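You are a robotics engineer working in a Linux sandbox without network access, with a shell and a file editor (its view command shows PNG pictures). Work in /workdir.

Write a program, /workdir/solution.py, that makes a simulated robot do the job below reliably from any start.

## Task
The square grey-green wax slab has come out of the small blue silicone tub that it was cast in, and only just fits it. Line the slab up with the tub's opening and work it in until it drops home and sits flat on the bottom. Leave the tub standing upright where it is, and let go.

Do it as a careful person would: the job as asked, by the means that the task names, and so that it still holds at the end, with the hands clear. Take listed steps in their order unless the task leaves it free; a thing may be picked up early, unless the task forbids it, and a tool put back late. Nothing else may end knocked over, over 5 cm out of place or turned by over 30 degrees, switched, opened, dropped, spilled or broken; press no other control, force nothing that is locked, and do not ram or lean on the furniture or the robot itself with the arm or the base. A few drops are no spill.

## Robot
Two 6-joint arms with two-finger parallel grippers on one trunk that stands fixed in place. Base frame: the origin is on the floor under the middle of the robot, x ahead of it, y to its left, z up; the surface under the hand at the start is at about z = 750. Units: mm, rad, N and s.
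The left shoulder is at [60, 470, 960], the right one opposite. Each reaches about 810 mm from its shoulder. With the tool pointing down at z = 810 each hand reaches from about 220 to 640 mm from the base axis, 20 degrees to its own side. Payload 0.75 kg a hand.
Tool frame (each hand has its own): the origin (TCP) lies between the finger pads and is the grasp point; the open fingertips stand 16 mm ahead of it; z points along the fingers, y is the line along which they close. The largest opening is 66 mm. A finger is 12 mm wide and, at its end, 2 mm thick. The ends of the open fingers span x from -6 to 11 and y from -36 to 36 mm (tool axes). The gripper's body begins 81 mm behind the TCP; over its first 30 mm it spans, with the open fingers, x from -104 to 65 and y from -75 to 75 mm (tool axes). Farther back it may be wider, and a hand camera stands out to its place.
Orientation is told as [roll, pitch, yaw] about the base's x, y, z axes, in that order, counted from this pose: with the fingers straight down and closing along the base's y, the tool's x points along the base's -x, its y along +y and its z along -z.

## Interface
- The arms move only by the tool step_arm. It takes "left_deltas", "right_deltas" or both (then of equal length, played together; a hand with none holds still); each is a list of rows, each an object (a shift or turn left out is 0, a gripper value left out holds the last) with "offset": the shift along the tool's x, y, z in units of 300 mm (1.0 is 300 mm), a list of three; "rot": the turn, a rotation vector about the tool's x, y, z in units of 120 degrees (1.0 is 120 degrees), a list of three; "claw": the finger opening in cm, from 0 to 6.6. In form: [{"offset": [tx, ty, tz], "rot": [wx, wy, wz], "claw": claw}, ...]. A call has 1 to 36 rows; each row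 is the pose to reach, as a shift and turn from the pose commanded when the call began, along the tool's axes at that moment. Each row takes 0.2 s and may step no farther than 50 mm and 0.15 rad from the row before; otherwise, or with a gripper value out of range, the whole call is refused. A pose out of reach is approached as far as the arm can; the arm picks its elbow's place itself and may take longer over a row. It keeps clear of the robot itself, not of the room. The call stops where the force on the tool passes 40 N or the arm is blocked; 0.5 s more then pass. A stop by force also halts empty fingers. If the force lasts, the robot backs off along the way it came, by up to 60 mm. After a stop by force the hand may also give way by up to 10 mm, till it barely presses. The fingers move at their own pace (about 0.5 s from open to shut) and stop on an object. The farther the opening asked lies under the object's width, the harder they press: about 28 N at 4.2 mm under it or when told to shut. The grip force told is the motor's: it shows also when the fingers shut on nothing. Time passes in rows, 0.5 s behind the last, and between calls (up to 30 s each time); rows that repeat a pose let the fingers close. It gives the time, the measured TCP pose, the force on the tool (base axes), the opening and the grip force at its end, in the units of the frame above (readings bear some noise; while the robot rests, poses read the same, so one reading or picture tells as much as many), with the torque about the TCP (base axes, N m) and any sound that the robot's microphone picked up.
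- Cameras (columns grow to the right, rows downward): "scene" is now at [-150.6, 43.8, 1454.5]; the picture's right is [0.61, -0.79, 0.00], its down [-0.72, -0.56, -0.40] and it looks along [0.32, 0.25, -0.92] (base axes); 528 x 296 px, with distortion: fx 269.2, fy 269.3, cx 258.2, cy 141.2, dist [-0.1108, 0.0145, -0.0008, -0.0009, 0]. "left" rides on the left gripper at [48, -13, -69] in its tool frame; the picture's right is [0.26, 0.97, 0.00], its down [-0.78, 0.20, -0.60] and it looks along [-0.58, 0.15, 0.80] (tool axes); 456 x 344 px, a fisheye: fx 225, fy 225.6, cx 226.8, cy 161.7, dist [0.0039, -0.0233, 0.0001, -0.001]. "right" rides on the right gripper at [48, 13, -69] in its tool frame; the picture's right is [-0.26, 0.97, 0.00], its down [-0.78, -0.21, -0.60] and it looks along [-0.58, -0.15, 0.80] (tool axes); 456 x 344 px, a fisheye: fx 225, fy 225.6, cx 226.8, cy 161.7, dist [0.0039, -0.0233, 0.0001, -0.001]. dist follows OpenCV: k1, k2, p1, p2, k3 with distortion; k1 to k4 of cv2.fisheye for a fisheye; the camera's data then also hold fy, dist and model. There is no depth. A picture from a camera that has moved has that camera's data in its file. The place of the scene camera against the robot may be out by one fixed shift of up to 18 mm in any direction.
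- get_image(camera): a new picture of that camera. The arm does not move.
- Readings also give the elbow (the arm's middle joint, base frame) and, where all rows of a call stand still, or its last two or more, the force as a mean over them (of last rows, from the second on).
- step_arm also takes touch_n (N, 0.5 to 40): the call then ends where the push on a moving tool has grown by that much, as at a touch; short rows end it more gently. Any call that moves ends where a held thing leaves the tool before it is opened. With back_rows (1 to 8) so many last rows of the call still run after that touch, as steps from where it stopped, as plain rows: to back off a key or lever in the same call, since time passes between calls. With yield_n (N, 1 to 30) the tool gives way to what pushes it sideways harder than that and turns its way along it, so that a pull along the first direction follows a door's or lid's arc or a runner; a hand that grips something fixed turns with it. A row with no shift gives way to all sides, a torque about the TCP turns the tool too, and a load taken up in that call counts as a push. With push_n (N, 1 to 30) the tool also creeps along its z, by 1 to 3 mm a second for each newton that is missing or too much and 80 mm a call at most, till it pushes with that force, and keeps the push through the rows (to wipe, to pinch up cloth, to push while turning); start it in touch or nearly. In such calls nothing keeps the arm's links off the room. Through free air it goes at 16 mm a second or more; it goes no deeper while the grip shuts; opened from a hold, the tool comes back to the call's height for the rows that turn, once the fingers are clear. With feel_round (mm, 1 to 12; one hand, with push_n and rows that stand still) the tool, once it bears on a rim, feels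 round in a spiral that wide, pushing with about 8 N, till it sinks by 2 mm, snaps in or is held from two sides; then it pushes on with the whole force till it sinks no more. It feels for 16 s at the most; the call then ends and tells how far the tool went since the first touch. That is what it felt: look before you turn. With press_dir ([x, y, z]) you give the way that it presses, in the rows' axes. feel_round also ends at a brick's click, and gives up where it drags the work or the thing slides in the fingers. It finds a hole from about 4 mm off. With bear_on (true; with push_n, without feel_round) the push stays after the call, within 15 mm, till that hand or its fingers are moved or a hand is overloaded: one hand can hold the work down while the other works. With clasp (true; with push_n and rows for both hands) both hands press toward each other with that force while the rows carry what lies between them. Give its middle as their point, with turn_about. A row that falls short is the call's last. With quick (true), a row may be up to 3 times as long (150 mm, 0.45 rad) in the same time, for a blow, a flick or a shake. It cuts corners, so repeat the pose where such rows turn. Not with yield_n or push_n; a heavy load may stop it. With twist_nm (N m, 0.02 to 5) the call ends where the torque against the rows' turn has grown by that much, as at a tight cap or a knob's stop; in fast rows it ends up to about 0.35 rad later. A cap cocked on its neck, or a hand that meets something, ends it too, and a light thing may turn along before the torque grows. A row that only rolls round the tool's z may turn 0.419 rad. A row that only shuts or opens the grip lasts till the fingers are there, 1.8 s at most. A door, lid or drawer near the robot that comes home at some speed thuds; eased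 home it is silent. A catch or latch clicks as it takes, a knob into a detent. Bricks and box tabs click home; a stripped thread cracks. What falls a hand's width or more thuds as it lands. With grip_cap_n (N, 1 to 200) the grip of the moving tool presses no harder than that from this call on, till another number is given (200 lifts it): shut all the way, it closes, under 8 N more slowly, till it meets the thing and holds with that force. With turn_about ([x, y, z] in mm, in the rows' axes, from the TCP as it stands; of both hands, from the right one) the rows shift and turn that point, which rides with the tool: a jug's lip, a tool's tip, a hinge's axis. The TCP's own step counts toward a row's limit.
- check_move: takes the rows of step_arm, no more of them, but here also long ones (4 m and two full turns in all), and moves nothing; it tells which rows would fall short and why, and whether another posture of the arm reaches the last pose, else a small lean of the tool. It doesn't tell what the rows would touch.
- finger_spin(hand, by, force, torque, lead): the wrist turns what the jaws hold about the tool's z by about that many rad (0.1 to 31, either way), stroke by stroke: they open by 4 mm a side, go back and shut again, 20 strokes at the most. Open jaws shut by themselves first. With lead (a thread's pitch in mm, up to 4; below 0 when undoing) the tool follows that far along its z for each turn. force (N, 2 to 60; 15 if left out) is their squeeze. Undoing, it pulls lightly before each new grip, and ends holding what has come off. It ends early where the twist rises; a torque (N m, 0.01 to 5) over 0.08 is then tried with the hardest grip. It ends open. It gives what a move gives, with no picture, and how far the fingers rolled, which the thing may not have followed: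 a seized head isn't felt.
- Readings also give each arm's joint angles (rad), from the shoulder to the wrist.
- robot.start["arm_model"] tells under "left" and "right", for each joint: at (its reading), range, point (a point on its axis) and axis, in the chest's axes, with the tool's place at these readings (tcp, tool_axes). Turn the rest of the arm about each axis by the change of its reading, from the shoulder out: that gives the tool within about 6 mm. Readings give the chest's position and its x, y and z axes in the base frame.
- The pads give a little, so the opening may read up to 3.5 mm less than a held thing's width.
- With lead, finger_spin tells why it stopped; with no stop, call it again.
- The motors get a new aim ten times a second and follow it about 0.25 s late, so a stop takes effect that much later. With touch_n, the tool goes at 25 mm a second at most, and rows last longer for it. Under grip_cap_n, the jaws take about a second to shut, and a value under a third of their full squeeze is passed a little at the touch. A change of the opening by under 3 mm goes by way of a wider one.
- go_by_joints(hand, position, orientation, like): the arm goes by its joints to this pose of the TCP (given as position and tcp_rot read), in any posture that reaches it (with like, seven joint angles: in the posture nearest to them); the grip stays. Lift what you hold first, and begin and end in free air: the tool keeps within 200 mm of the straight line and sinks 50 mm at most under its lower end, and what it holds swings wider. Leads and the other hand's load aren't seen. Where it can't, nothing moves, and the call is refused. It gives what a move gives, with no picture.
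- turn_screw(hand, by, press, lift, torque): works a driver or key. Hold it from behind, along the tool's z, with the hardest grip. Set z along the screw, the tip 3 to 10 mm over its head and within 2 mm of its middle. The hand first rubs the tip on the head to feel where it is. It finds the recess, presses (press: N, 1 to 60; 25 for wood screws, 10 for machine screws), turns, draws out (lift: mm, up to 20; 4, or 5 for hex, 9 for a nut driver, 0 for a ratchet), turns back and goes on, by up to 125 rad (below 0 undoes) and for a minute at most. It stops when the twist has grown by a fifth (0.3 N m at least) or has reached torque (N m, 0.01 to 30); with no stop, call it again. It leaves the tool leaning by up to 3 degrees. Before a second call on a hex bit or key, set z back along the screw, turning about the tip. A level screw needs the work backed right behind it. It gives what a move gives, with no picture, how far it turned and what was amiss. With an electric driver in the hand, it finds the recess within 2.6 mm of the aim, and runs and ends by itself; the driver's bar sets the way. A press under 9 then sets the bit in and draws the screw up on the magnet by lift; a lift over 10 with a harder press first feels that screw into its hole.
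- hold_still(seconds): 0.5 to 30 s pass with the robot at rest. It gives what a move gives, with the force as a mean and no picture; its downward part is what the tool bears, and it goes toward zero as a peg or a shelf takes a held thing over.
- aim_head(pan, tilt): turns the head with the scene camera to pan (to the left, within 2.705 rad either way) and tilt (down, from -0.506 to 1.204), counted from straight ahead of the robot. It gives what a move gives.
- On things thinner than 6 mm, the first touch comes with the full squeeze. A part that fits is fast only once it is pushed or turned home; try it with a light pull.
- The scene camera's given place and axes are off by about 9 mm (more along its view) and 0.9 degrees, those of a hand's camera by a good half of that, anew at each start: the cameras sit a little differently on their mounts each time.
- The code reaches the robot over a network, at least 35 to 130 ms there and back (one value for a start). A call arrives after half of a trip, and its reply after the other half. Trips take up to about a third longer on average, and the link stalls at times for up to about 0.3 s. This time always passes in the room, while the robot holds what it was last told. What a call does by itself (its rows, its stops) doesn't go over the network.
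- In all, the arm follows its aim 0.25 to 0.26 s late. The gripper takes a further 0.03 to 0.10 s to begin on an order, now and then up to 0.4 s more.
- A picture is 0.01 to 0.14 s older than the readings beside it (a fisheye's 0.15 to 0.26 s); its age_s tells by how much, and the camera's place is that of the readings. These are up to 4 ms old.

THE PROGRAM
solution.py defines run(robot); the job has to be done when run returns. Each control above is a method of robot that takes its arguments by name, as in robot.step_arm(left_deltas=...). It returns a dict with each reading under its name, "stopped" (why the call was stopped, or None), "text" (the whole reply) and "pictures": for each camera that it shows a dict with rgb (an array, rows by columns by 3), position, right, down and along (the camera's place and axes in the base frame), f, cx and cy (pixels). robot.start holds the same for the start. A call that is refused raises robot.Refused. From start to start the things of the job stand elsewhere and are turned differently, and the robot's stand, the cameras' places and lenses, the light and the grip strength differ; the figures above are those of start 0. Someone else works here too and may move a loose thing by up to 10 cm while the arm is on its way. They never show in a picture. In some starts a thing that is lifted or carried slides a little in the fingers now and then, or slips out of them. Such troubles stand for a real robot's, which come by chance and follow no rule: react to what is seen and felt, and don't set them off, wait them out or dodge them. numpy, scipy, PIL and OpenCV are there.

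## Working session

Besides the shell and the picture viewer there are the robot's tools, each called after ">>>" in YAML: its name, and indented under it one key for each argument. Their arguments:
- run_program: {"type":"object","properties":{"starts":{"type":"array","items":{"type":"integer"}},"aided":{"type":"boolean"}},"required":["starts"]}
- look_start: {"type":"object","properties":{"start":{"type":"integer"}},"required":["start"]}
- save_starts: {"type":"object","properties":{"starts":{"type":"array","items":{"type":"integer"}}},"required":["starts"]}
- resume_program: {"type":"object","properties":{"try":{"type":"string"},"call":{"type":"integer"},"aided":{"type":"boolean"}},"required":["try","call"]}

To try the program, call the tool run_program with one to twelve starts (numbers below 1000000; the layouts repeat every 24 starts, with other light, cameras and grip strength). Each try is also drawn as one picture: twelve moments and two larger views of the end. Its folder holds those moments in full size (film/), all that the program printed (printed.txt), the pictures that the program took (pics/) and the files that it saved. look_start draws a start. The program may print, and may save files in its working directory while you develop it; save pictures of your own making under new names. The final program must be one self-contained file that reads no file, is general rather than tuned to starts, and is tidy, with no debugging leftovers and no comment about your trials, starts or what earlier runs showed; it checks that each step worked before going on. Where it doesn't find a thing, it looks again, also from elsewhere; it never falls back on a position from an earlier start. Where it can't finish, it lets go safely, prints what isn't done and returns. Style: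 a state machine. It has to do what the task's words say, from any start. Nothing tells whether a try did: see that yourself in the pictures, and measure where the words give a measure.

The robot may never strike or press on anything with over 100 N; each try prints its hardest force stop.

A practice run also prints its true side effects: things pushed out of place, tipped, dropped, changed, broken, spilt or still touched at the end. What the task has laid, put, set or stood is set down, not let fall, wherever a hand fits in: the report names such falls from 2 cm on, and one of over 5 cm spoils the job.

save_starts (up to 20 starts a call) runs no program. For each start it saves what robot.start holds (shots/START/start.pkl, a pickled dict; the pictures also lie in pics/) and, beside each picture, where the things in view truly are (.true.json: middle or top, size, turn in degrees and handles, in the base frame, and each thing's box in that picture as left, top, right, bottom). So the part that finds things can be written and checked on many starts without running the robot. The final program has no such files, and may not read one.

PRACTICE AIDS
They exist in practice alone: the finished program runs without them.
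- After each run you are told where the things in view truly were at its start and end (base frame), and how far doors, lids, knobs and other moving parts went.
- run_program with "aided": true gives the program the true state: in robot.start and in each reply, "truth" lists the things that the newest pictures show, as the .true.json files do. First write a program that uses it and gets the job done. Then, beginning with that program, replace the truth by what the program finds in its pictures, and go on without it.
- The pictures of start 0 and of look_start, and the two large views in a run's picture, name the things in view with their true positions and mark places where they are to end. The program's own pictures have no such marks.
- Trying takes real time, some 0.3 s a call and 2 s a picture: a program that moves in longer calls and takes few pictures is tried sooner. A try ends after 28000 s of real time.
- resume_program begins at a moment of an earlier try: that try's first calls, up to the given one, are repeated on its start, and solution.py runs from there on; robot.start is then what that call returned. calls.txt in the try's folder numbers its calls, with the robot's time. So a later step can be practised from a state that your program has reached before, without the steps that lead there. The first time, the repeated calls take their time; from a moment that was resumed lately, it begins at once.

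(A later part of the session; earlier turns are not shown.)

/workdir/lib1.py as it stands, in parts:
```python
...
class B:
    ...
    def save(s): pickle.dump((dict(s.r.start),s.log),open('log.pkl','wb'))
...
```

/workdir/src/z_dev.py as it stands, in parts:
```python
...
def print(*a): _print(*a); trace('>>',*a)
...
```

View /workdir/m.png

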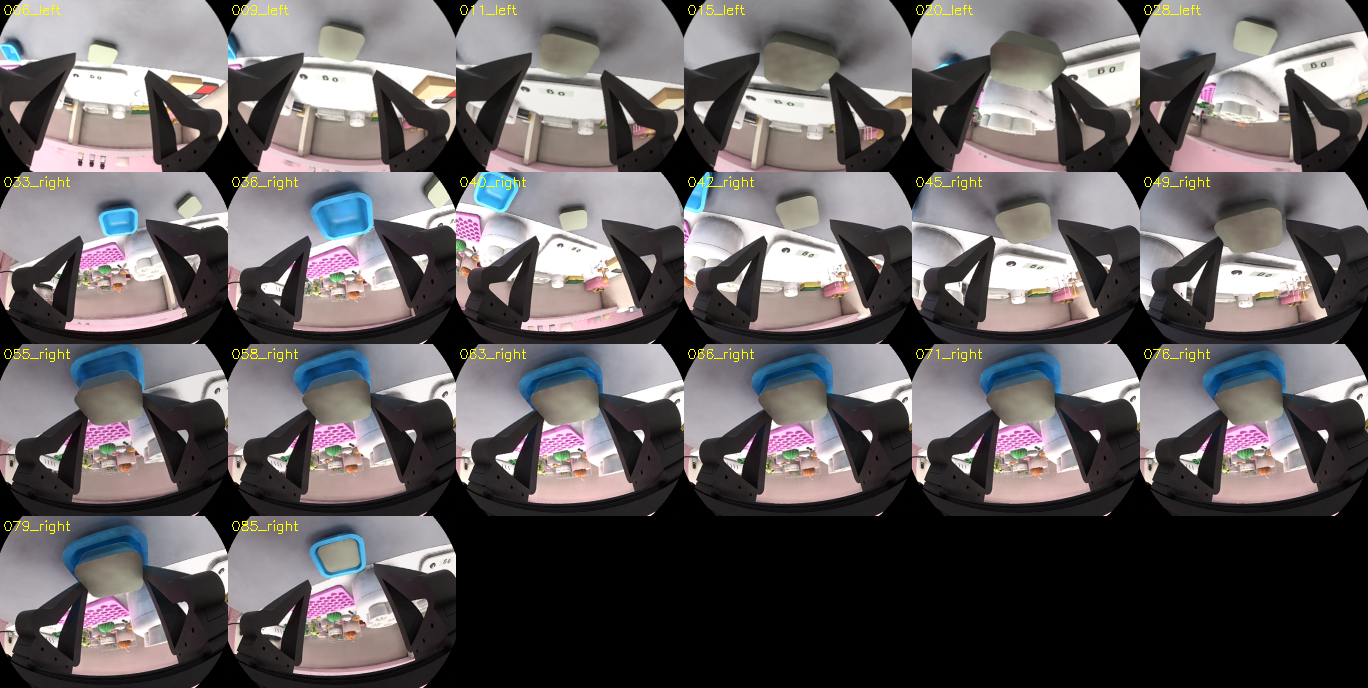

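>>> run_program:
  starts: [111456,114745,118034,121323,124612,127901,131190,134479,137768,141057,144346,147635]
  aided: false

```text
start 111456: the program ran to its end; ended at 68 s after 36 calls; force stops 0; side effects: none; picture: runs/029_start111456/film.png
truly, at the start (base frame, mm): grey-green wax slab middle [252.0, 229.0, 759.0], turned 100.0 degrees; blue tub top [361.0, 18.0, 754.0], turned 80.0 degrees; round candle glass middle [510.0, 310.0, 773.0], turned -90.0 degrees; tabbed wick middle [550.0, 365.0, 785.0], turned -90.0 degrees; blue silicone tub middle [361.0, 18.0, 764.0], turned 80.0 degrees; brown mailer box middle [502.0, 450.0, 763.0], turned -88.0 degrees; seven-cup succulent mould middle [511.0, -13.0, 836.0], turned -80.0 degrees; tabbed wick middle [582.0, 377.0, 785.0], turned -90.0 degrees; round candle glass middle [600.0, 315.0, 773.0], turned -90.0 degrees; tabbed wick middle [614.0, 389.0, 785.0], turned -90.0 degrees; kitchen scale middle [575.0, 175.0, 759.0], turned -90.0 degrees; rubber stamp middle [610.0, 450.0, 789.0], turned -85.0 degrees; tool case lid middle [573.0, -25.0, 815.0], turned to -0.0 degrees (shut 0.0, open 100.0); white tool case middle [573.0, -25.0, 778.0], turned -90.0 degrees; ink pad middle [550.0, 595.0, 758.0], turned -90.0 degrees; order card middle [678.0, 316.0, 751.0], its own corners [[651.0, 356.0, 750.0], [651.0, 276.0, 750.0], [706.0, 276.0, 750.0], [706.0, 356.0, 750.0]], 100% lying open
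truly, at the end (base frame, mm): grey-green wax slab middle [362.0, 17.0, 763.0], turned 80.0 degrees; blue tub top [361.0, 18.0, 754.0], turned 80.0 degrees; round candle glass middle [510.0, 310.0, 773.0], turned -90.0 degrees; brown mailer box middle [502.0, 450.0, 763.0], turned -88.0 degrees; tabbed wick middle [550.0, 365.0, 785.0], turned -90.0 degrees; small flower mould middle [484.0, -483.0, 756.0], turned -65.0 degrees; flat daisy mould middle [523.0, -411.0, 755.0], turned -77.0 degrees; tabbed wick middle [582.0, 377.0, 785.0], turned -90.0 degrees; cactus mould middle [488.0, -538.0, 769.0], turned -90.0 degrees; kitchen scale tare button middle [489.0, 120.0, 769.0], slid to -0.0 (shut 0.0, open 2.0); pink heart mould middle [534.0, -191.0, 756.0], turned -87.0 degrees; round candle glass middle [600.0, 315.0, 773.0], turned -90.0 degrees; tabbed wick middle [614.0, 389.0, 785.0], turned -90.0 degrees; rose-shaped wax succulent middle [601.0, -318.0, 759.0], turned -90.0 degrees; pointed wax succulent middle [602.0, -349.0, 758.0], turned -90.0 degrees; lime wax heart middle [626.0, -283.0, 810.0], turned 159.0 degrees
truly, parts that move: tool case lid turns from 0 (shut) to 100 (open) degrees: -0 at the start, -0 to -0 on the way, -0 at the end; kitchen scale tare button slides from 0 (shut) to 2 (open) mm: -0 at the start, -0 to -0 on the way, -0 at the end
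Done: the slab sits flat on the bottom of the upright tub, and the hands are clear.

start 114745: the program ran to its end; ended at 67 s after 32 calls; force stops 0; side effects: none; picture: runs/029_start114745/film.png
truly, at the start (base frame, mm): grey-green wax slab middle [350.0, 35.0, 759.0], turned -100.0 degrees; blue tub top [367.0, -132.0, 754.0], turned -110.0 degrees; blue silicone tub middle [367.0, -132.0, 764.0], turned -110.0 degrees; seven-cup succulent mould middle [561.0, -113.0, 836.0], turned -80.0 degrees; kitchen scale tare button middle [539.0, 20.0, 769.0], slid to -0.0 (shut 0.0, open 2.0); tool case lid middle [623.0, -125.0, 815.0], turned to -0.0 degrees (shut 0.0, open 100.0); pink heart mould middle [584.0, -291.0, 756.0], turned -87.0 degrees; round candle glass middle [560.0, 210.0, 773.0], turned -90.0 degrees; white tool case middle [623.0, -125.0, 778.0], turned -90.0 degrees; kitchen scale middle [625.0, 75.0, 759.0], turned -90.0 degrees; tabbed wick middle [600.0, 265.0, 785.0], turned -90.0 degrees; green wax cactus middle [678.0, -295.0, 764.0], turned -82.0 degrees; round candle glass middle [650.0, 215.0, 773.0], turned -90.0 degrees; plain white heart tealight middle [699.0, -204.0, 764.0], turned -90.0 degrees; tabbed wick middle [632.0, 277.0, 785.0], turned -90.0 degrees; brown mailer box middle [552.0, 350.0, 763.0], turned -88.0 degrees
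truly, at the end (base frame, mm): grey-green wax slab middle [366.0, -133.0, 763.0], turned -110.0 degrees; blue tub top [366.0, -133.0, 754.0], turned -108.0 degrees; blue silicone tub middle [366.0, -133.0, 764.0], turned -108.0 degrees; brown mailer box middle [552.0, 350.0, 763.0], turned -88.0 degrees; round candle glass middle [560.0, 210.0, 773.0], turned -90.0 degrees; pink heart mould middle [584.0, -291.0, 756.0], turned -87.0 degrees; tabbed wick middle [600.0, 265.0, 785.0], turned -90.0 degrees; seven-cup succulent mould middle [561.0, -113.0, 836.0], turned -80.0 degrees; flat daisy mould middle [573.0, -511.0, 755.0], turned -77.0 degrees; ink pad middle [600.0, 495.0, 758.0], turned -90.0 degrees; tabbed wick middle [632.0, 277.0, 785.0], turned -90.0 degrees; small flower mould middle [534.0, -583.0, 756.0], turned -65.0 degrees; rubber stamp middle [660.0, 350.0, 789.0], turned -85.0 degrees; lime wax heart middle [676.0, -383.0, 810.0], turned 159.0 degrees; rose-shaped wax succulent middle [651.0, -418.0, 759.0], turned -90.0 degrees; tool case lid middle [623.0, -125.0, 815.0], turned to -0.0 degrees (shut 0.0, open 100.0)
truly, parts that move: kitchen scale tare button slides from 0 (shut) to 2 (open) mm: -0 at the start, -0 to -0 on the way, -0 at the end; tool case lid turns from 0 (shut) to 100 (open) degrees: -0 at the start, -0 to -0 on the way, -0 at the end
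line_up: the slab is not between the fingers
Done: the slab sits flat on the bottom of the upright tub, and the hands are clear.

start 118034: the program ran to its end; ended at 69 s after 34 calls; force stops 0; side effects: none; picture: runs/029_start118034/film.png
truly, at the start (base frame, mm): grey-green wax slab middle [410.0, 197.0, 759.0], turned 46.0 degrees; blue tub top [293.0, 54.0, 754.0], turned -131.0 degrees; blue silicone tub middle [293.0, 54.0, 764.0], turned -131.0 degrees; seven-cup succulent mould middle [511.0, -63.0, 836.0], turned -80.0 degrees; round candle glass middle [510.0, 260.0, 773.0], turned -90.0 degrees; tabbed wick middle [550.0, 315.0, 785.0], turned -90.0 degrees; brown mailer box middle [502.0, 400.0, 763.0], turned -88.0 degrees; tabbed wick middle [582.0, 327.0, 785.0], turned -90.0 degrees; kitchen scale tare button middle [489.0, 70.0, 769.0], slid to -0.0 (shut 0.0, open 2.0); tool case lid middle [573.0, -75.0, 815.0], turned to -0.0 degrees (shut 0.0, open 100.0); tabbed wick middle [614.0, 339.0, 785.0], turned -90.0 degrees; round candle glass middle [600.0, 265.0, 773.0], turned -90.0 degrees; rubber stamp middle [610.0, 400.0, 789.0], turned -85.0 degrees; white tool case middle [573.0, -75.0, 778.0], turned -90.0 degrees; kitchen scale middle [575.0, 125.0, 759.0], turned -90.0 degrees; ink pad middle [550.0, 545.0, 758.0], turned -90.0 degrees
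truly, at the end (base frame, mm): grey-green wax slab middle [294.0, 54.0, 763.0], turned 49.0 degrees; blue tub top [293.0, 54.0, 754.0], turned -131.0 degrees; brown mailer box middle [502.0, 400.0, 763.0], turned -88.0 degrees; round candle glass middle [510.0, 260.0, 773.0], turned -90.0 degrees; tabbed wick middle [550.0, 315.0, 785.0], turned -90.0 degrees; pink heart mould middle [534.0, -241.0, 756.0], turned -87.0 degrees; flat daisy mould middle [523.0, -461.0, 755.0], turned -77.0 degrees; tabbed wick middle [582.0, 327.0, 785.0], turned -90.0 degrees; blue silicone tub middle [293.0, 54.0, 764.0], turned -131.0 degrees; tabbed wick middle [614.0, 339.0, 785.0], turned -90.0 degrees; lime wax heart middle [626.0, -333.0, 810.0], turned 159.0 degrees; round candle glass middle [600.0, 265.0, 773.0], turned -90.0 degrees; rubber stamp middle [610.0, 400.0, 789.0], turned -85.0 degrees; seven-cup succulent mould middle [511.0, -63.0, 836.0], turned -80.0 degrees; rose-shaped wax succulent middle [601.0, -368.0, 759.0], turned -90.0 degrees; cactus mould middle [487.0, -588.0, 769.0], turned -90.0 degrees
truly, parts that move: kitchen scale tare button slides from 0 (shut) to 2 (open) mm: -0 at the start, -0 to -0 on the way, -0 at the end; tool case lid turns from 0 (shut) to 100 (open) degrees: -0 at the start, -0 to -0 on the way, -0 at the end
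Done: the slab sits flat on the bottom of the upright tub, and the hands are clear.

start 121323: the program ran to its end; ended at 95 s after 54 calls; force stops 0; side effects: none; picture: runs/029_start121323/film.png
truly, at the start (base frame, mm): grey-green wax slab middle [402.0, 140.0, 759.0], turned -179.0 degrees; blue tub top [308.0, -104.0, 754.0], turned 93.0 degrees; seven-cup succulent mould middle [511.0, -113.0, 836.0], turned -80.0 degrees; blue silicone tub middle [308.0, -104.0, 764.0], turned 93.0 degrees; kitchen scale tare button middle [489.0, 20.0, 769.0], slid to -0.0 (shut 0.0, open 2.0); tool case lid middle [573.0, -125.0, 815.0], turned to -0.0 degrees (shut 0.0, open 100.0); white tool case middle [573.0, -125.0, 778.0], turned -90.0 degrees; round candle glass middle [510.0, 210.0, 773.0], turned -90.0 degrees; tabbed wick middle [550.0, 265.0, 785.0], turned -90.0 degrees; pink heart mould middle [534.0, -291.0, 756.0], turned -87.0 degrees; kitchen scale middle [575.0, 75.0, 759.0], turned -90.0 degrees; brown mailer box middle [502.0, 350.0, 763.0], turned -88.0 degrees; round candle glass middle [600.0, 215.0, 773.0], turned -90.0 degrees; plain white heart tealight middle [649.0, -204.0, 764.0], turned -90.0 degrees; green wax cactus middle [628.0, -295.0, 764.0], turned -82.0 degrees; vanilla oil bottle middle [760.0, 10.0, 1018.0], turned 180.0 degrees
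truly, at the end (base frame, mm): grey-green wax slab middle [307.0, -105.0, 763.0], turned -177.0 degrees; blue tub top [308.0, -104.0, 754.0], turned 93.0 degrees; brown mailer box middle [502.0, 350.0, 763.0], turned -88.0 degrees; blue silicone tub middle [308.0, -104.0, 764.0], turned 93.0 degrees; round candle glass middle [510.0, 210.0, 773.0], turned -90.0 degrees; pink heart mould middle [534.0, -291.0, 756.0], turned -87.0 degrees; seven-cup succulent mould middle [511.0, -113.0, 836.0], turned -80.0 degrees; flat daisy mould middle [523.0, -511.0, 755.0], turned -77.0 degrees; ink pad middle [550.0, 495.0, 758.0], turned -90.0 degrees; lime wax heart middle [626.0, -383.0, 810.0], turned 159.0 degrees; rubber stamp middle [610.0, 350.0, 789.0], turned -85.0 degrees; tabbed wick middle [614.0, 289.0, 785.0], turned -90.0 degrees; small flower mould middle [484.0, -583.0, 756.0], turned -65.0 degrees; rose-shaped wax succulent middle [601.0, -418.0, 759.0], turned -90.0 degrees; ochre wax heart middle [616.0, -352.0, 754.0], turned 110.0 degrees; tool case lid middle [573.0, -125.0, 815.0], turned to -0.0 degrees (shut 0.0, open 100.0)
truly, parts that move: kitchen scale tare button slides from 0 (shut) to 2 (open) mm: -0 at the start, -0 to -0 on the way, -0 at the end; tool case lid turns from 0 (shut) to 100 (open) degrees: -0 at the start, -0 to -0 on the way, -0 at the end
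Done: the slab sits flat on the bottom of the upright tub, and the hands are clear.

start 124612: the program ran to its end; ended at 62 s after 34 calls; force stops 0; side effects: none; picture: runs/029_start124612/film.png
truly, at the start (base frame, mm): grey-green wax slab middle [291.0, 120.0, 759.0], turned -51.0 degrees; blue tub top [235.0, 10.0, 754.0], turned -34.0 degrees; blue silicone tub middle [235.0, 10.0, 764.0], turned -34.0 degrees; seven-cup succulent mould middle [511.0, -63.0, 836.0], turned -80.0 degrees; round candle glass middle [510.0, 260.0, 773.0], turned -90.0 degrees; tabbed wick middle [550.0, 315.0, 785.0], turned -90.0 degrees; brown mailer box middle [502.0, 400.0, 763.0], turned -88.0 degrees; kitchen scale middle [575.0, 125.0, 759.0], turned -90.0 degrees; tool case lid middle [573.0, -75.0, 815.0], turned to -0.0 degrees (shut 0.0, open 100.0); round candle glass middle [600.0, 265.0, 773.0], turned -90.0 degrees; white tool case middle [573.0, -75.0, 778.0], turned -90.0 degrees; rubber stamp middle [610.0, 400.0, 789.0], turned -85.0 degrees; cedar oil bottle middle [760.0, 160.0, 1018.0], turned -170.0 degrees; cedar oil bottle cap middle [760.0, 160.0, 1055.0], turned -170.0 degrees; pink heart mould middle [534.0, -241.0, 756.0], turned -87.0 degrees; order card middle [678.0, 266.0, 751.0], its own corners [[651.0, 306.0, 750.0], [651.0, 226.0, 750.0], [705.0, 226.0, 750.0], [706.0, 306.0, 750.0]], 100% lying open
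truly, at the end (base frame, mm): grey-green wax slab middle [233.0, 8.0, 763.0], turned -124.0 degrees; blue tub top [233.0, 7.0, 754.0], turned -34.0 degrees; brown mailer box middle [502.0, 400.0, 763.0], turned -88.0 degrees; round candle glass middle [510.0, 260.0, 773.0], turned -90.0 degrees; tabbed wick middle [550.0, 315.0, 785.0], turned -90.0 degrees; flat daisy mould middle [523.0, -461.0, 755.0], turned -77.0 degrees; pink heart mould middle [534.0, -241.0, 756.0], turned -87.0 degrees; small flower mould middle [485.0, -533.0, 756.0], turned -65.0 degrees; tabbed wick middle [582.0, 327.0, 785.0], turned -90.0 degrees; lime wax heart middle [626.0, -333.0, 810.0], turned 159.0 degrees; rose-shaped wax succulent middle [601.0, -368.0, 759.0], turned -90.0 degrees; tabbed wick middle [614.0, 339.0, 785.0], turned -90.0 degrees; cactus mould middle [488.0, -588.0, 769.0], turned -90.0 degrees; round candle glass middle [600.0, 265.0, 773.0], turned -90.0 degrees; pointed wax succulent middle [602.0, -399.0, 758.0], turned -90.0 degrees; seven-cup succulent mould middle [511.0, -63.0, 836.0], turned -80.0 degrees
truly, parts that move: tool case lid turns from 0 (shut) to 100 (open) degrees: -0 at the start, -0 to -0 on the way, -0 at the end; kitchen scale tare button slides from 0 (shut) to 2 (open) mm: -0 at the start, -0 to -0 on the way, -0 at the end
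Done: the slab sits flat on the bottom of the upright tub, and the hands are clear.

start 127901: the program ran to its end; ended at 61 s after 32 calls; force stops 0; side effects: none; picture: runs/029_start127901/film.png
truly, at the start (base frame, mm): grey-green wax slab middle [369.0, 252.0, 759.0], turned -112.0 degrees; blue tub top [238.0, 39.0, 754.0], turned -154.0 degrees; seven-cup succulent mould middle [511.0, -13.0, 836.0], turned -80.0 degrees; blue silicone tub middle [238.0, 39.0, 764.0], turned -154.0 degrees; kitchen scale tare button middle [489.0, 120.0, 769.0], slid to -0.0 (shut 0.0, open 2.0); tool case lid middle [573.0, -25.0, 815.0], turned to -0.0 degrees (shut 0.0, open 100.0); white tool case middle [573.0, -25.0, 778.0], turned -90.0 degrees; brown mailer box middle [502.0, 450.0, 763.0], turned -88.0 degrees; tabbed wick middle [550.0, 365.0, 785.0], turned -90.0 degrees; round candle glass middle [510.0, 310.0, 773.0], turned -90.0 degrees; pink heart mould middle [534.0, -191.0, 756.0], turned -87.0 degrees; kitchen scale middle [575.0, 175.0, 759.0], turned -90.0 degrees; tabbed wick middle [582.0, 377.0, 785.0], turned -90.0 degrees; tabbed wick middle [614.0, 389.0, 785.0], turned -90.0 degrees; rubber stamp middle [610.0, 450.0, 789.0], turned -85.0 degrees; plain white heart tealight middle [649.0, -103.0, 764.0], turned -90.0 degrees
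truly, at the end (base frame, mm): grey-green wax slab middle [237.0, 40.0, 763.0], turned -63.0 degrees; blue tub top [238.0, 39.0, 754.0], turned -154.0 degrees; round candle glass middle [510.0, 310.0, 773.0], turned -90.0 degrees; brown mailer box middle [502.0, 450.0, 763.0], turned -88.0 degrees; tabbed wick middle [550.0, 365.0, 785.0], turned -90.0 degrees; small flower mould middle [485.0, -483.0, 756.0], turned -65.0 degrees; flat daisy mould middle [523.0, -411.0, 755.0], turned -77.0 degrees; cactus mould middle [488.0, -538.0, 769.0], turned -90.0 degrees; tabbed wick middle [582.0, 377.0, 785.0], turned -90.0 degrees; kitchen scale tare button middle [489.0, 120.0, 769.0], slid to -0.0 (shut 0.0, open 2.0); pink heart mould middle [534.0, -191.0, 756.0], turned -87.0 degrees; round candle glass middle [600.0, 315.0, 773.0], turned -90.0 degrees; blue silicone tub middle [238.0, 39.0, 764.0], turned -154.0 degrees; rose-shaped wax succulent middle [601.0, -318.0, 759.0], turned -90.0 degrees; pointed wax succulent middle [602.0, -349.0, 758.0], turned -90.0 degrees; lime wax heart middle [626.0, -283.0, 810.0], turned 159.0 degrees
truly, parts that move: kitchen scale tare button slides from 0 (shut) to 2 (open) mm: -0 at the start, -0 to -0 on the way, -0 at the end; tool case lid turns from 0 (shut) to 100 (open) degrees: -0 at the start, -0 to -0 on the way, -0 at the end
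Done: the slab sits flat on the bottom of the upright tub, and the hands are clear.

start 131190: the program ran to its end; ended at 71 s after 33 calls; force stops 0; side effects: none; picture: runs/029_start131190/film.png
truly, at the start (base frame, mm): grey-green wax slab middle [404.0, 60.0, 759.0], turned 115.0 degrees; blue tub top [348.0, -68.0, 754.0], turned 104.0 degrees; seven-cup succulent mould middle [511.0, -63.0, 836.0], turned -80.0 degrees; blue silicone tub middle [348.0, -68.0, 764.0], turned 104.0 degrees; tool case lid middle [573.0, -75.0, 815.0], turned to -0.0 degrees (shut 0.0, open 100.0); kitchen scale tare button middle [489.0, 70.0, 769.0], slid to -0.0 (shut 0.0, open 2.0); pink heart mould middle [534.0, -241.0, 756.0], turned -87.0 degrees; white tool case middle [573.0, -75.0, 778.0], turned -90.0 degrees; round candle glass middle [510.0, 260.0, 773.0], turned -90.0 degrees; green wax cactus middle [628.0, -245.0, 764.0], turned -82.0 degrees; kitchen scale middle [575.0, 125.0, 759.0], turned -90.0 degrees; plain white heart tealight middle [649.0, -153.0, 764.0], turned -90.0 degrees; black plastic spacer middle [648.0, -187.0, 753.0], turned -174.0 degrees; lime wax heart middle [626.0, -333.0, 810.0], turned 159.0 degrees; ochre wax heart middle [616.0, -302.0, 754.0], turned 110.0 degrees; lime wax heart middle [646.0, -330.0, 808.0], turned 27.0 degrees
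truly, at the end (base frame, mm): grey-green wax slab middle [349.0, -67.0, 763.0], turned 104.0 degrees; blue tub top [348.0, -68.0, 754.0], turned 104.0 degrees; brown mailer box middle [502.0, 400.0, 763.0], turned -88.0 degrees; round candle glass middle [510.0, 260.0, 773.0], turned -90.0 degrees; pink heart mould middle [534.0, -241.0, 756.0], turned -87.0 degrees; flat daisy mould middle [523.0, -461.0, 755.0], turned -77.0 degrees; tabbed wick middle [582.0, 327.0, 785.0], turned -90.0 degrees; blue silicone tub middle [348.0, -68.0, 764.0], turned 104.0 degrees; lime wax heart middle [626.0, -333.0, 810.0], turned 159.0 degrees; tabbed wick middle [614.0, 339.0, 785.0], turned -90.0 degrees; round candle glass middle [600.0, 265.0, 773.0], turned -90.0 degrees; rubber stamp middle [610.0, 400.0, 789.0], turned -85.0 degrees; rose-shaped wax succulent middle [601.0, -368.0, 759.0], turned -90.0 degrees; seven-cup succulent mould middle [511.0, -63.0, 836.0], turned -80.0 degrees; cactus mould middle [488.0, -588.0, 769.0], turned -90.0 degrees; ink pad middle [550.0, 545.0, 758.0], turned -90.0 degrees
truly, parts that move: tool case lid turns from 0 (shut) to 100 (open) degrees: -0 at the start, -0 to -0 on the way, -0 at the end; kitchen scale tare button slides from 0 (shut) to 2 (open) mm: -0 at the start, -0 to -0 on the way, -0 at the end
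Done: the slab sits flat on the bottom of the upright tub, and the hands are clear.

start 134479: the program ran to its end; ended at 61 s after 33 calls; force stops 0; side effects: none; picture: runs/029_start134479/film.png
truly, at the start (base frame, mm): grey-green wax slab middle [372.0, 51.0, 759.0], turned 32.0 degrees; blue tub top [338.0, -160.0, 754.0], turned -164.0 degrees; pink heart mould middle [634.0, -291.0, 756.0], turned -87.0 degrees; blue silicone tub middle [338.0, -160.0, 764.0], turned -164.0 degrees; seven-cup succulent mould middle [611.0, -113.0, 836.0], turned -80.0 degrees; lime wax heart middle [726.0, -383.0, 810.0], turned 159.0 degrees; flat daisy mould middle [623.0, -511.0, 755.0], turned -77.0 degrees; lime wax heart middle [746.0, -380.0, 808.0], turned 27.0 degrees; rose-shaped wax succulent middle [701.0, -418.0, 759.0], turned -90.0 degrees; ochre wax heart middle [716.0, -352.0, 754.0], turned 110.0 degrees; tool case lid middle [673.0, -125.0, 815.0], turned to -0.0 degrees (shut 0.0, open 100.0); pointed wax succulent middle [702.0, -449.0, 758.0], turned -90.0 degrees; tulip glass of lime hearts middle [736.0, -389.0, 777.0], turned -39.0 degrees; small flower mould middle [584.0, -583.0, 756.0], turned -65.0 degrees; green wax cactus middle [728.0, -295.0, 764.0], turned -82.0 degrees; plump-leaved wax succulent middle [716.0, -478.0, 757.0], turned -90.0 degrees
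truly, at the end (base frame, mm): grey-green wax slab middle [338.0, -160.0, 763.0], turned 16.0 degrees; blue tub top [338.0, -160.0, 754.0], turned -164.0 degrees; blue silicone tub middle [338.0, -160.0, 764.0], turned -164.0 degrees; brown mailer box middle [602.0, 350.0, 763.0], turned -88.0 degrees; round candle glass middle [610.0, 210.0, 773.0], turned -90.0 degrees; pink heart mould middle [634.0, -291.0, 756.0], turned -87.0 degrees; seven-cup succulent mould middle [611.0, -113.0, 836.0], turned -80.0 degrees; ink pad middle [650.0, 495.0, 758.0], turned -90.0 degrees; flat daisy mould middle [623.0, -511.0, 755.0], turned -77.0 degrees; rubber stamp middle [710.0, 350.0, 789.0], turned -85.0 degrees
truly, parts that move: tool case lid turns from 0 (shut) to 100 (open) degrees: -0 at the start, -0 to -0 on the way, -0 at the end; kitchen scale tare button slides from 0 (shut) to 2 (open) mm: -0 at the start, -0 to -0 on the way, -0 at the end
Done: the slab sits flat on the bottom of the upright tub, and the hands are clear.

start 137768: the program ran to its end; ended at 110 s after 56 calls; force stops 0; side effects: none; picture: runs/029_start137768/film.png
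truly, at the start (base frame, mm): grey-green wax slab middle [258.0, 163.0, 759.0], turned -165.0 degrees; blue tub top [369.0, -87.0, 754.0], turned 142.0 degrees; blue silicone tub middle [369.0, -87.0, 764.0], turned 142.0 degrees; seven-cup succulent mould middle [561.0, -13.0, 836.0], turned -80.0 degrees; kitchen scale tare button middle [539.0, 120.0, 769.0], slid to -0.0 (shut 0.0, open 2.0); round candle glass middle [560.0, 310.0, 773.0], turned -90.0 degrees; tool case lid middle [623.0, -25.0, 815.0], turned to -0.0 degrees (shut 0.0, open 100.0); pink heart mould middle [584.0, -191.0, 756.0], turned -87.0 degrees; kitchen scale middle [625.0, 175.0, 759.0], turned -90.0 degrees; white tool case middle [623.0, -25.0, 778.0], turned -90.0 degrees; tabbed wick middle [600.0, 365.0, 785.0], turned -90.0 degrees; round candle glass middle [650.0, 315.0, 773.0], turned -90.0 degrees; brown mailer box middle [552.0, 450.0, 763.0], turned -88.0 degrees; green wax cactus middle [678.0, -195.0, 764.0], turned -82.0 degrees
truly, at the end (base frame, mm): grey-green wax slab middle [369.0, -85.0, 763.0], turned 141.0 degrees; blue tub top [369.0, -87.0, 754.0], turned 142.0 degrees; blue silicone tub middle [369.0, -87.0, 764.0], turned 142.0 degrees; round candle glass middle [560.0, 310.0, 773.0], turned -90.0 degrees; small flower mould middle [535.0, -483.0, 756.0], turned -65.0 degrees; flat daisy mould middle [573.0, -411.0, 755.0], turned -77.0 degrees; brown mailer box middle [552.0, 450.0, 763.0], turned -88.0 degrees; cactus mould middle [538.0, -538.0, 769.0], turned -90.0 degrees; kitchen scale tare button middle [539.0, 120.0, 769.0], slid to -0.0 (shut 0.0, open 2.0); pink heart mould middle [584.0, -191.0, 756.0], turned -87.0 degrees; rose-shaped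 wax succulent middle [651.0, -318.0, 759.0], turned -90.0 degrees; pointed wax succulent middle [652.0, -349.0, 758.0], turned -90.0 degrees; round candle glass middle [650.0, 315.0, 773.0], turned -90.0 degrees; lime wax heart middle [676.0, -283.0, 810.0], turned 159.0 degrees; lime wax heart middle [682.0, -295.0, 803.0], turned 77.0 degrees; plump-leaved wax succulent middle [667.0, -378.0, 757.0], turned -90.0 degrees
truly, parts that move: kitchen scale tare button slides from 0 (shut) to 2 (open) mm: -0 at the start, -0 to -0 on the way, -0 at the end; tool case lid turns from 0 (shut) to 100 (open) degrees: -0 at the start, -0 to -0 on the way, -0 at the end; heat dial turns from 0 (shut) to 252 (open) degrees: 0 at the start, 0 to 0 on the way, 0 at the end
Done: the slab sits flat on the bottom of the upright tub, and the hands are clear.

start 141057: the program ran to its end; ended at 67 s after 36 calls; force stops 0; side effects: none; picture: runs/029_start141057/film.png
truly, at the start (base frame, mm): grey-green wax slab middle [432.0, 164.0, 759.0], turned -114.0 degrees; blue tub top [309.0, -63.0, 754.0], turned -91.0 degrees; blue silicone tub middle [309.0, -63.0, 764.0], turned -91.0 degrees; seven-cup succulent mould middle [561.0, -63.0, 836.0], turned -80.0 degrees; round candle glass middle [560.0, 260.0, 773.0], turned -90.0 degrees; tabbed wick middle [600.0, 315.0, 785.0], turned -90.0 degrees; tool case lid middle [623.0, -75.0, 815.0], turned to -0.0 degrees (shut 0.0, open 100.0); brown mailer box middle [552.0, 400.0, 763.0], turned -88.0 degrees; tabbed wick middle [632.0, 327.0, 785.0], turned -90.0 degrees; pink heart mould middle [584.0, -241.0, 756.0], turned -87.0 degrees; white tool case middle [623.0, -75.0, 778.0],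 turned -90.0 degrees; round candle glass middle [650.0, 265.0, 773.0], turned -90.0 degrees; kitchen scale middle [625.0, 125.0, 759.0], turned -90.0 degrees; rubber stamp middle [660.0, 400.0, 789.0], turned -85.0 degrees; green wax cactus middle [678.0, -245.0, 764.0], turned -82.0 degrees; plain white heart tealight middle [699.0, -154.0, 764.0], turned -90.0 degrees
truly, at the end (base frame, mm): grey-green wax slab middle [308.0, -64.0, 763.0], turned -91.0 degrees; blue tub top [309.0, -63.0, 754.0], turned -91.0 degrees; brown mailer box middle [552.0, 400.0, 763.0], turned -88.0 degrees; round candle glass middle [560.0, 260.0, 773.0], turned -90.0 degrees; blue silicone tub middle [309.0, -63.0, 764.0], turned -91.0 degrees; flat daisy mould middle [573.0, -461.0, 755.0], turned -77.0 degrees; pink heart mould middle [584.0, -241.0, 756.0], turned -87.0 degrees; small flower mould middle [534.0, -533.0, 756.0], turned -65.0 degrees; cactus mould middle [537.0, -588.0, 769.0], turned -90.0 degrees; seven-cup succulent mould middle [561.0, -63.0, 836.0], turned -80.0 degrees; ink pad middle [600.0, 545.0, 758.0], turned -90.0 degrees; lime wax heart middle [676.0, -333.0, 810.0], turned 159.0 degrees; round candle glass middle [650.0, 265.0, 773.0], turned -90.0 degrees; rose-shaped wax succulent middle [651.0, -368.0, 759.0], turned -90.0 degrees; rubber stamp middle [660.0, 400.0, 789.0], turned -85.0 degrees; kitchen scale tare button middle [539.0, 70.0, 769.0], slid to -0.0 (shut 0.0, open 2.0)
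truly, parts that move: tool case lid turns from 0 (shut) to 100 (open) degrees: -0 at the start, -0 to -0 on the way, -0 at the end; kitchen scale tare button slides from 0 (shut) to 2 (open) mm: -0 at the start, -0 to -0 on the way, -0 at the end
Done: the slab sits flat on the bottom of the upright tub, and the hands are clear.

start 144346: the program ran to its end; ended at 61 s after 34 calls; force stops 0; side effects: none; picture: runs/029_start144346/film.png
truly, at the start (base frame, mm): grey-green wax slab middle [302.0, 26.0, 759.0], turned 154.0 degrees; blue tub top [444.0, -192.0, 754.0], turned -1.0 degrees; blue silicone tub middle [444.0, -192.0, 764.0], turned -1.0 degrees; pink heart mould middle [584.0, -241.0, 756.0], turned -87.0 degrees; seven-cup succulent mould middle [561.0, -63.0, 836.0], turned -80.0 degrees; kitchen scale tare button middle [539.0, 70.0, 769.0], slid to -0.0 (shut 0.0, open 2.0); lime wax heart middle [676.0, -333.0, 810.0], turned 159.0 degrees; flat daisy mould middle [573.0, -461.0, 755.0], turned -77.0 degrees; tool case lid middle [623.0, -75.0, 815.0], turned to -0.0 degrees (shut 0.0, open 100.0); rose-shaped wax succulent middle [651.0, -368.0, 759.0], turned -90.0 degrees; ochre wax heart middle [666.0, -302.0, 754.0], turned 110.0 degrees; lime wax heart middle [696.0, -330.0, 808.0], turned 27.0 degrees; green wax cactus middle [678.0, -245.0, 764.0], turned -82.0 degrees; sage wax heart middle [690.0, -382.0, 803.0], turned 99.0 degrees; pointed wax succulent middle [652.0, -399.0, 758.0], turned -90.0 degrees; tulip glass of lime hearts middle [686.0, -339.0, 777.0], turned -39.0 degrees
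truly, at the end (base frame, mm): grey-green wax slab middle [444.0, -191.0, 763.0], turned 179.0 degrees; blue tub top [444.0, -192.0, 754.0], turned -1.0 degrees; blue silicone tub middle [444.0, -192.0, 764.0], turned -1.0 degrees; brown mailer box middle [552.0, 400.0, 763.0], turned -88.0 degrees; round candle glass middle [560.0, 260.0, 773.0], turned -90.0 degrees; flat daisy mould middle [573.0, -461.0, 755.0], turned -77.0 degrees; pink heart mould middle [584.0, -241.0, 756.0], turned -87.0 degrees; small flower mould middle [534.0, -533.0, 756.0], turned -65.0 degrees; seven-cup succulent mould middle [561.0, -63.0, 836.0], turned -80.0 degrees; ink pad middle [600.0, 545.0, 758.0], turned -90.0 degrees; lime wax heart middle [676.0, -333.0, 810.0], turned 159.0 degrees; rose-shaped wax succulent middle [651.0, -368.0, 759.0], turned -90.0 degrees; round candle glass middle [650.0, 265.0, 773.0], turned -90.0 degrees; kitchen scale tare button middle [539.0, 70.0, 769.0], slid to -0.0 (shut 0.0, open 2.0); rubber stamp middle [660.0, 400.0, 789.0], turned -85.0 degrees; pointed wax succulent middle [652.0, -399.0, 758.0], turned -90.0 degrees
truly, parts that move: kitchen scale tare button slides from 0 (shut) to 2 (open) mm: -0 at the start, -0 to -0 on the way, -0 at the end; tool case lid turns from 0 (shut) to 100 (open) degrees: -0 at the start, -0 to -0 on the way, -0 at the end
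Done: the slab sits flat on the bottom of the upright tub, and the hands are clear.

start 147635: the program ran to its end; ended at 74 s after 37 calls; force stops 0; side effects: none; picture: runs/029_start147635/film.png
truly, at the start (base frame, mm): grey-green wax slab middle [355.0, 54.0, 759.0], turned 6.0 degrees; blue tub top [427.0, -118.0, 754.0], turned -11.0 degrees; blue silicone tub middle [427.0, -118.0, 764.0], turned -11.0 degrees; seven-cup succulent mould middle [611.0, -113.0, 836.0], turned -80.0 degrees; pink heart mould middle [634.0, -291.0, 756.0], turned -87.0 degrees; tool case lid middle [673.0, -125.0, 815.0], turned to -0.0 degrees (shut 0.0, open 100.0); white tool case middle [673.0, -125.0, 778.0], turned -90.0 degrees; kitchen scale tare button middle [589.0, 20.0, 769.0], slid to -0.0 (shut 0.0, open 2.0); round candle glass middle [610.0, 210.0, 773.0], turned -90.0 degrees; lime wax heart middle [726.0, -383.0, 810.0], turned 159.0 degrees; green wax cactus middle [728.0, -295.0, 764.0], turned -82.0 degrees; tabbed wick middle [650.0, 265.0, 785.0], turned -90.0 degrees; plain white heart tealight middle [749.0, -203.0, 764.0], turned -90.0 degrees; rose-shaped wax succulent middle [701.0, -418.0, 759.0], turned -90.0 degrees; brown mailer box middle [602.0, 350.0, 763.0], turned -88.0 degrees; flat daisy mould middle [623.0, -511.0, 755.0], turned -77.0 degrees
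truly, at the end (base frame, mm): grey-green wax slab middle [427.0, -119.0, 763.0], turned -12.0 degrees; blue tub top [427.0, -118.0, 754.0], turned -11.0 degrees; blue silicone tub middle [427.0, -118.0, 764.0], turned -11.0 degrees; brown mailer box middle [602.0, 350.0, 763.0], turned -88.0 degrees; round candle glass middle [610.0, 210.0, 773.0], turned -90.0 degrees; pink heart mould middle [634.0, -291.0, 756.0], turned -87.0 degrees; tabbed wick middle [650.0, 265.0, 785.0], turned -90.0 degrees; seven-cup succulent mould middle [611.0, -113.0, 836.0], turned -80.0 degrees; flat daisy mould middle [623.0, -511.0, 755.0], turned -77.0 degrees; ink pad middle [650.0, 495.0, 758.0], turned -90.0 degrees; tabbed wick middle [682.0, 277.0, 785.0], turned -90.0 degrees; small flower mould middle [585.0, -583.0, 756.0], turned -65.0 degrees
truly, parts that move: tool case lid turns from 0 (shut) to 100 (open) degrees: -0 at the start, -0 to -0 on the way, -0 at the end; kitchen scale tare button slides from 0 (shut) to 2 (open) mm: -0 at the start, -0 to -0 on the way, -0 at the end
Done: the slab sits flat on the bottom of the upright tub, and the hands are clear.
```

```bash
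cd /workdir && md5sum solution.py && wc -l solution.py && ls runs | tail -30 && ls runs/029_start114745 runs/029_start114745/pics runs/029_start114745/film && cat runs/029_start114745/printed.txt && cat runs/029_start114745/calls.txt | cut -c1-220
```

```text
fa5901499c12f032919a03b592ff9326  solution.py
1192 solution.py
026_start7
027_start240015
027_start278439
027_start5063
027_start5086
027_start932
028_start101613
028_start104902
028_start108191
028_start72012
028_start75301
028_start78590
028_start81879
028_start85168
028_start88457
028_start91746
028_start95035
028_start98324
029_start111456
029_start114745
029_start118034
029_start121323
029_start124612
029_start127901
029_start131190
029_start134479
029_start137768
029_start141057
029_start144346
029_start147635
runs/029_start114745:
calls.txt
film
film.png
pics
printed.txt
solution.py

runs/029_start114745/film:
00_0s.png
01_1s.png
02_8s.png
03_17s.png
04_23s.png
05_28s.png
06_42s.png
07_50s.png
08_51s.png
09_58s.png
10_63s.png
11_67s.png

runs/029_start114745/pics:
000_left.json
000_left.png
000_right.json
000_right.png
000_scene.json
000_scene.png
002_scene.json
002_scene.png
006_right.json
006_right.png
009_right.json
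009_right.png
013_right.json
013_right.png
015_right.json
015_right.png
018_right.json
018_right.png
020_right.json
020_right.png
025_right.json
025_right.png
033_scene.json
033_scene.png
038_right.json
038_right.png
line_up: the slab is not between the fingers
Done: the slab sits flat on the bottom of the upright tub, and the hands are clear.
1 1.1 s aim_head
2 1.2 s get_image
3 7.5 s step_arm
4 10.5 s step_arm
5 10.6 s get_image
6 17.3 s step_arm
7 17.4 s get_image
8 19.7 s step_arm
9 22.9 s step_arm
10 23.0 s get_image
11 26.1 s step_arm
12 26.2 s get_image
13 28.5 s step_arm
14 28.6 s get_image
15 30.4 s step_arm
16 30.5 s get_image
17 32.2 s step_arm
18 34.6 s step_arm
19 39.2 s step_arm
20 39.3 s get_image
21 41.6 s step_arm
22 44.5 s step_arm
23 46.3 s step_arm
24 49.9 s step_arm
25 51.0 s aim_head
26 51.0 s get_image
27 54.3 s step_arm
28 57.9 s step_arm
29 60.7 s step_arm
30 60.8 s get_image
31 63.0 s step_arm
32 66.7 s step_arm
```

View /workdir/runs/029_start114745/film.png

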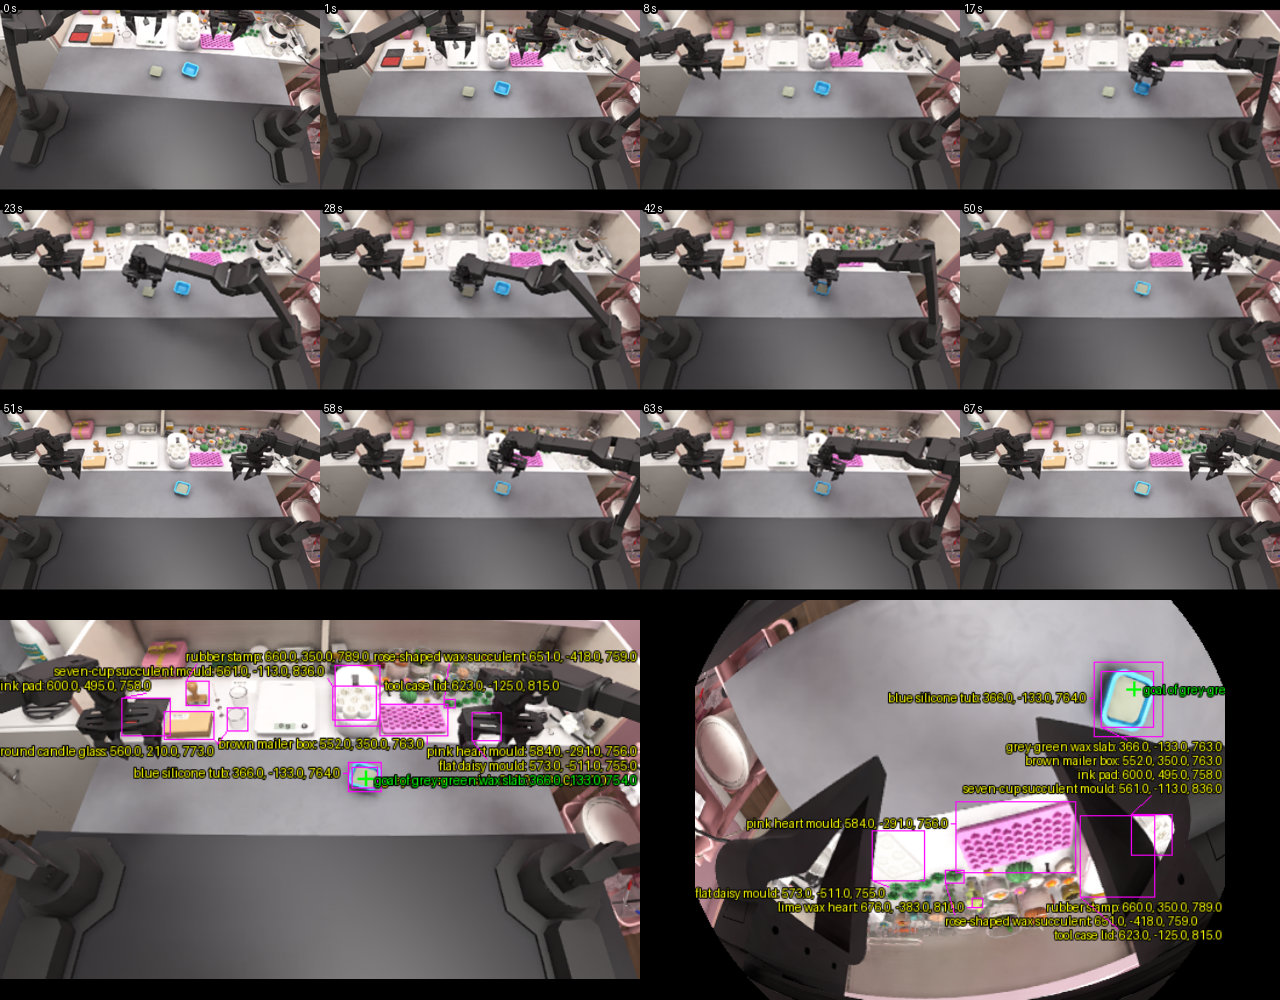

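```bash
cd /workdir && python3 -c "
from PIL import Image
d='runs/029_start114745/'
ims=[Image.open(d+'pics/'+n).convert('RGB') for n in ['018_right.png','020_right.png','025_right.png','038_right.png']]
W,H=ims[0].size
o=Image.new('RGB',(W*4,H*4))
for i,m in enumerate(ims): o.paste(m.resize((W*2,H*2),Image.LANCZOS),((i%2)*W*2,(i//2)*H*2))
o.save('/tmp/slip114745.png')
f=Image.open(d+'film/06_42s.png'); print(f.size)
"; grep -n "not between the fingers" solution.py; grep -n "def line_up" solution.py; awk '/def line_up/,/def press/' solution.py | head -150
```

```text
(640, 400)
869:            raise Setback("the slab is not between the fingers")
1063:    def line_up(self):
    def line_up(self):
        """Brings the slab level, square and centred just over the opening."""
        hand = self.hand
        if not within_reach(hand, self.over_tub(OVER_RIM) @ self.held.inverse()):
            raise Setback(f"the tub is out of the {hand.side} hand's reach")
        off = max(mismatch(hand.pose @ self.held, self.known[TUB]))
        for _ in range(8):
            near = off < 8
            self.carry(self.over_tub(5.0 if near else OVER_RIM), speed=35)
            off = self.misalignment()
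            if near and off < 2.2:
                return self.work_in
        raise Setback("the slab doesn't come into line with the tub")

    def work_in(self):
        """Lowers the slab into the opening till the fingertips are almost on the rim."""
        hand = self.hand
        if self.tips_over_rim() > TIPS_OVER_RIM + 6:
            below_tips = self.held.inverse().apply(HAND_HULL)[:, 2].min() + SLAB.height
            self.carry(self.over_tub(TIPS_OVER_RIM + 4 - below_tips), speed=30)
        for _ in range(3):
            hand.sink(self.tips_over_rim() - TIPS_OVER_RIM)
            self.check_hold()
            if self.misalignment() > 3.5 or self.tips_over_rim() < 0.3:
                break
            if self.tips_over_rim() < TIPS_OVER_RIM + 2:
                return self.release
        return self.line_up

    def release(self):
        """Opens just enough for the slab to drop home. Fingertips caught in the opening are drawn in again."""
        hand = self.hand
        hand.set_gap(RELEASE_GAP)
        if hand.gap < RELEASE_GAP - 1.5:
            hand.set_gap(GRIP_GAP)
            self.check_hold()
            return self.line_up
        self.held = None
        hand.go(hand.pose.raised(25), speed=35)
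        return self.inspect

    def return_to_tub(self):
        self.use(self.tub_leg.hand)
        self.hand.level = self.tub_level.get(self.hand, self.hand.level)
        self.travel(self.hand, backed(facing(self.known[TUB], self.tub_leg.put_yaw) @ self.tub_leg.grip, 125))
        return self.inspect

    def inspect(self):
        """Looks at the tub. The job is done only if the slab lies level in it, as deep as the bottom lets it."""
        self.use(self.hand)
        for distance, behind, least_share in ((65, 0, 0.78), (110, 35, 0.72), (95, -20, 0.6)):
            view = self.hover_over_tub(distance, behind)
            slab, share = sight_fallen(view, self.known[TUB])
            if share > least_share:
                view.cover(slab.apply(ring_points(*SLAB.rings[0])[0]))
                if self.refine(view, TUB):
                    break
        else:
            raise Setback("the slab and the tub can't both be made out")
        tub, self.known[SLAB] = self.known[TUB], slab
        depth, off = slab.pos[2] - tub.pos[2], flat_distance(slab, tub)
        if off < 4 and depth < SEAT + 2 and slab.lean < 0.1:
            return self.finish
        if off > 45 and depth < 0 and slab.lean < 0.15:
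            self.known[SLAB] = Pose.level(slab.pos, slab.yaw)
            return self.plan
        return self.free_slab

    def free_slab(self):
        """Takes a slab that is perched on the tub back to the table, or else presses it in."""
        slab, tub = self.known[SLAB], self.known[TUB]
        leg = plan_odd_take(self.hands, slab, tub, favoured=self.hand)
        if leg is not None:
            self.leg = plan_put_down(leg, slab, tub, self.farthest)
            self.use(leg.hand)
            self.travel(leg.hand, backed(facing(slab, leg.take_yaw) @ leg.grip, 80))
            return self.take
        if flat_distance(slab, tub) < 20:
            return self.press
        raise Setback("the slab can't be gripped where it lies")

    def press(self):
```

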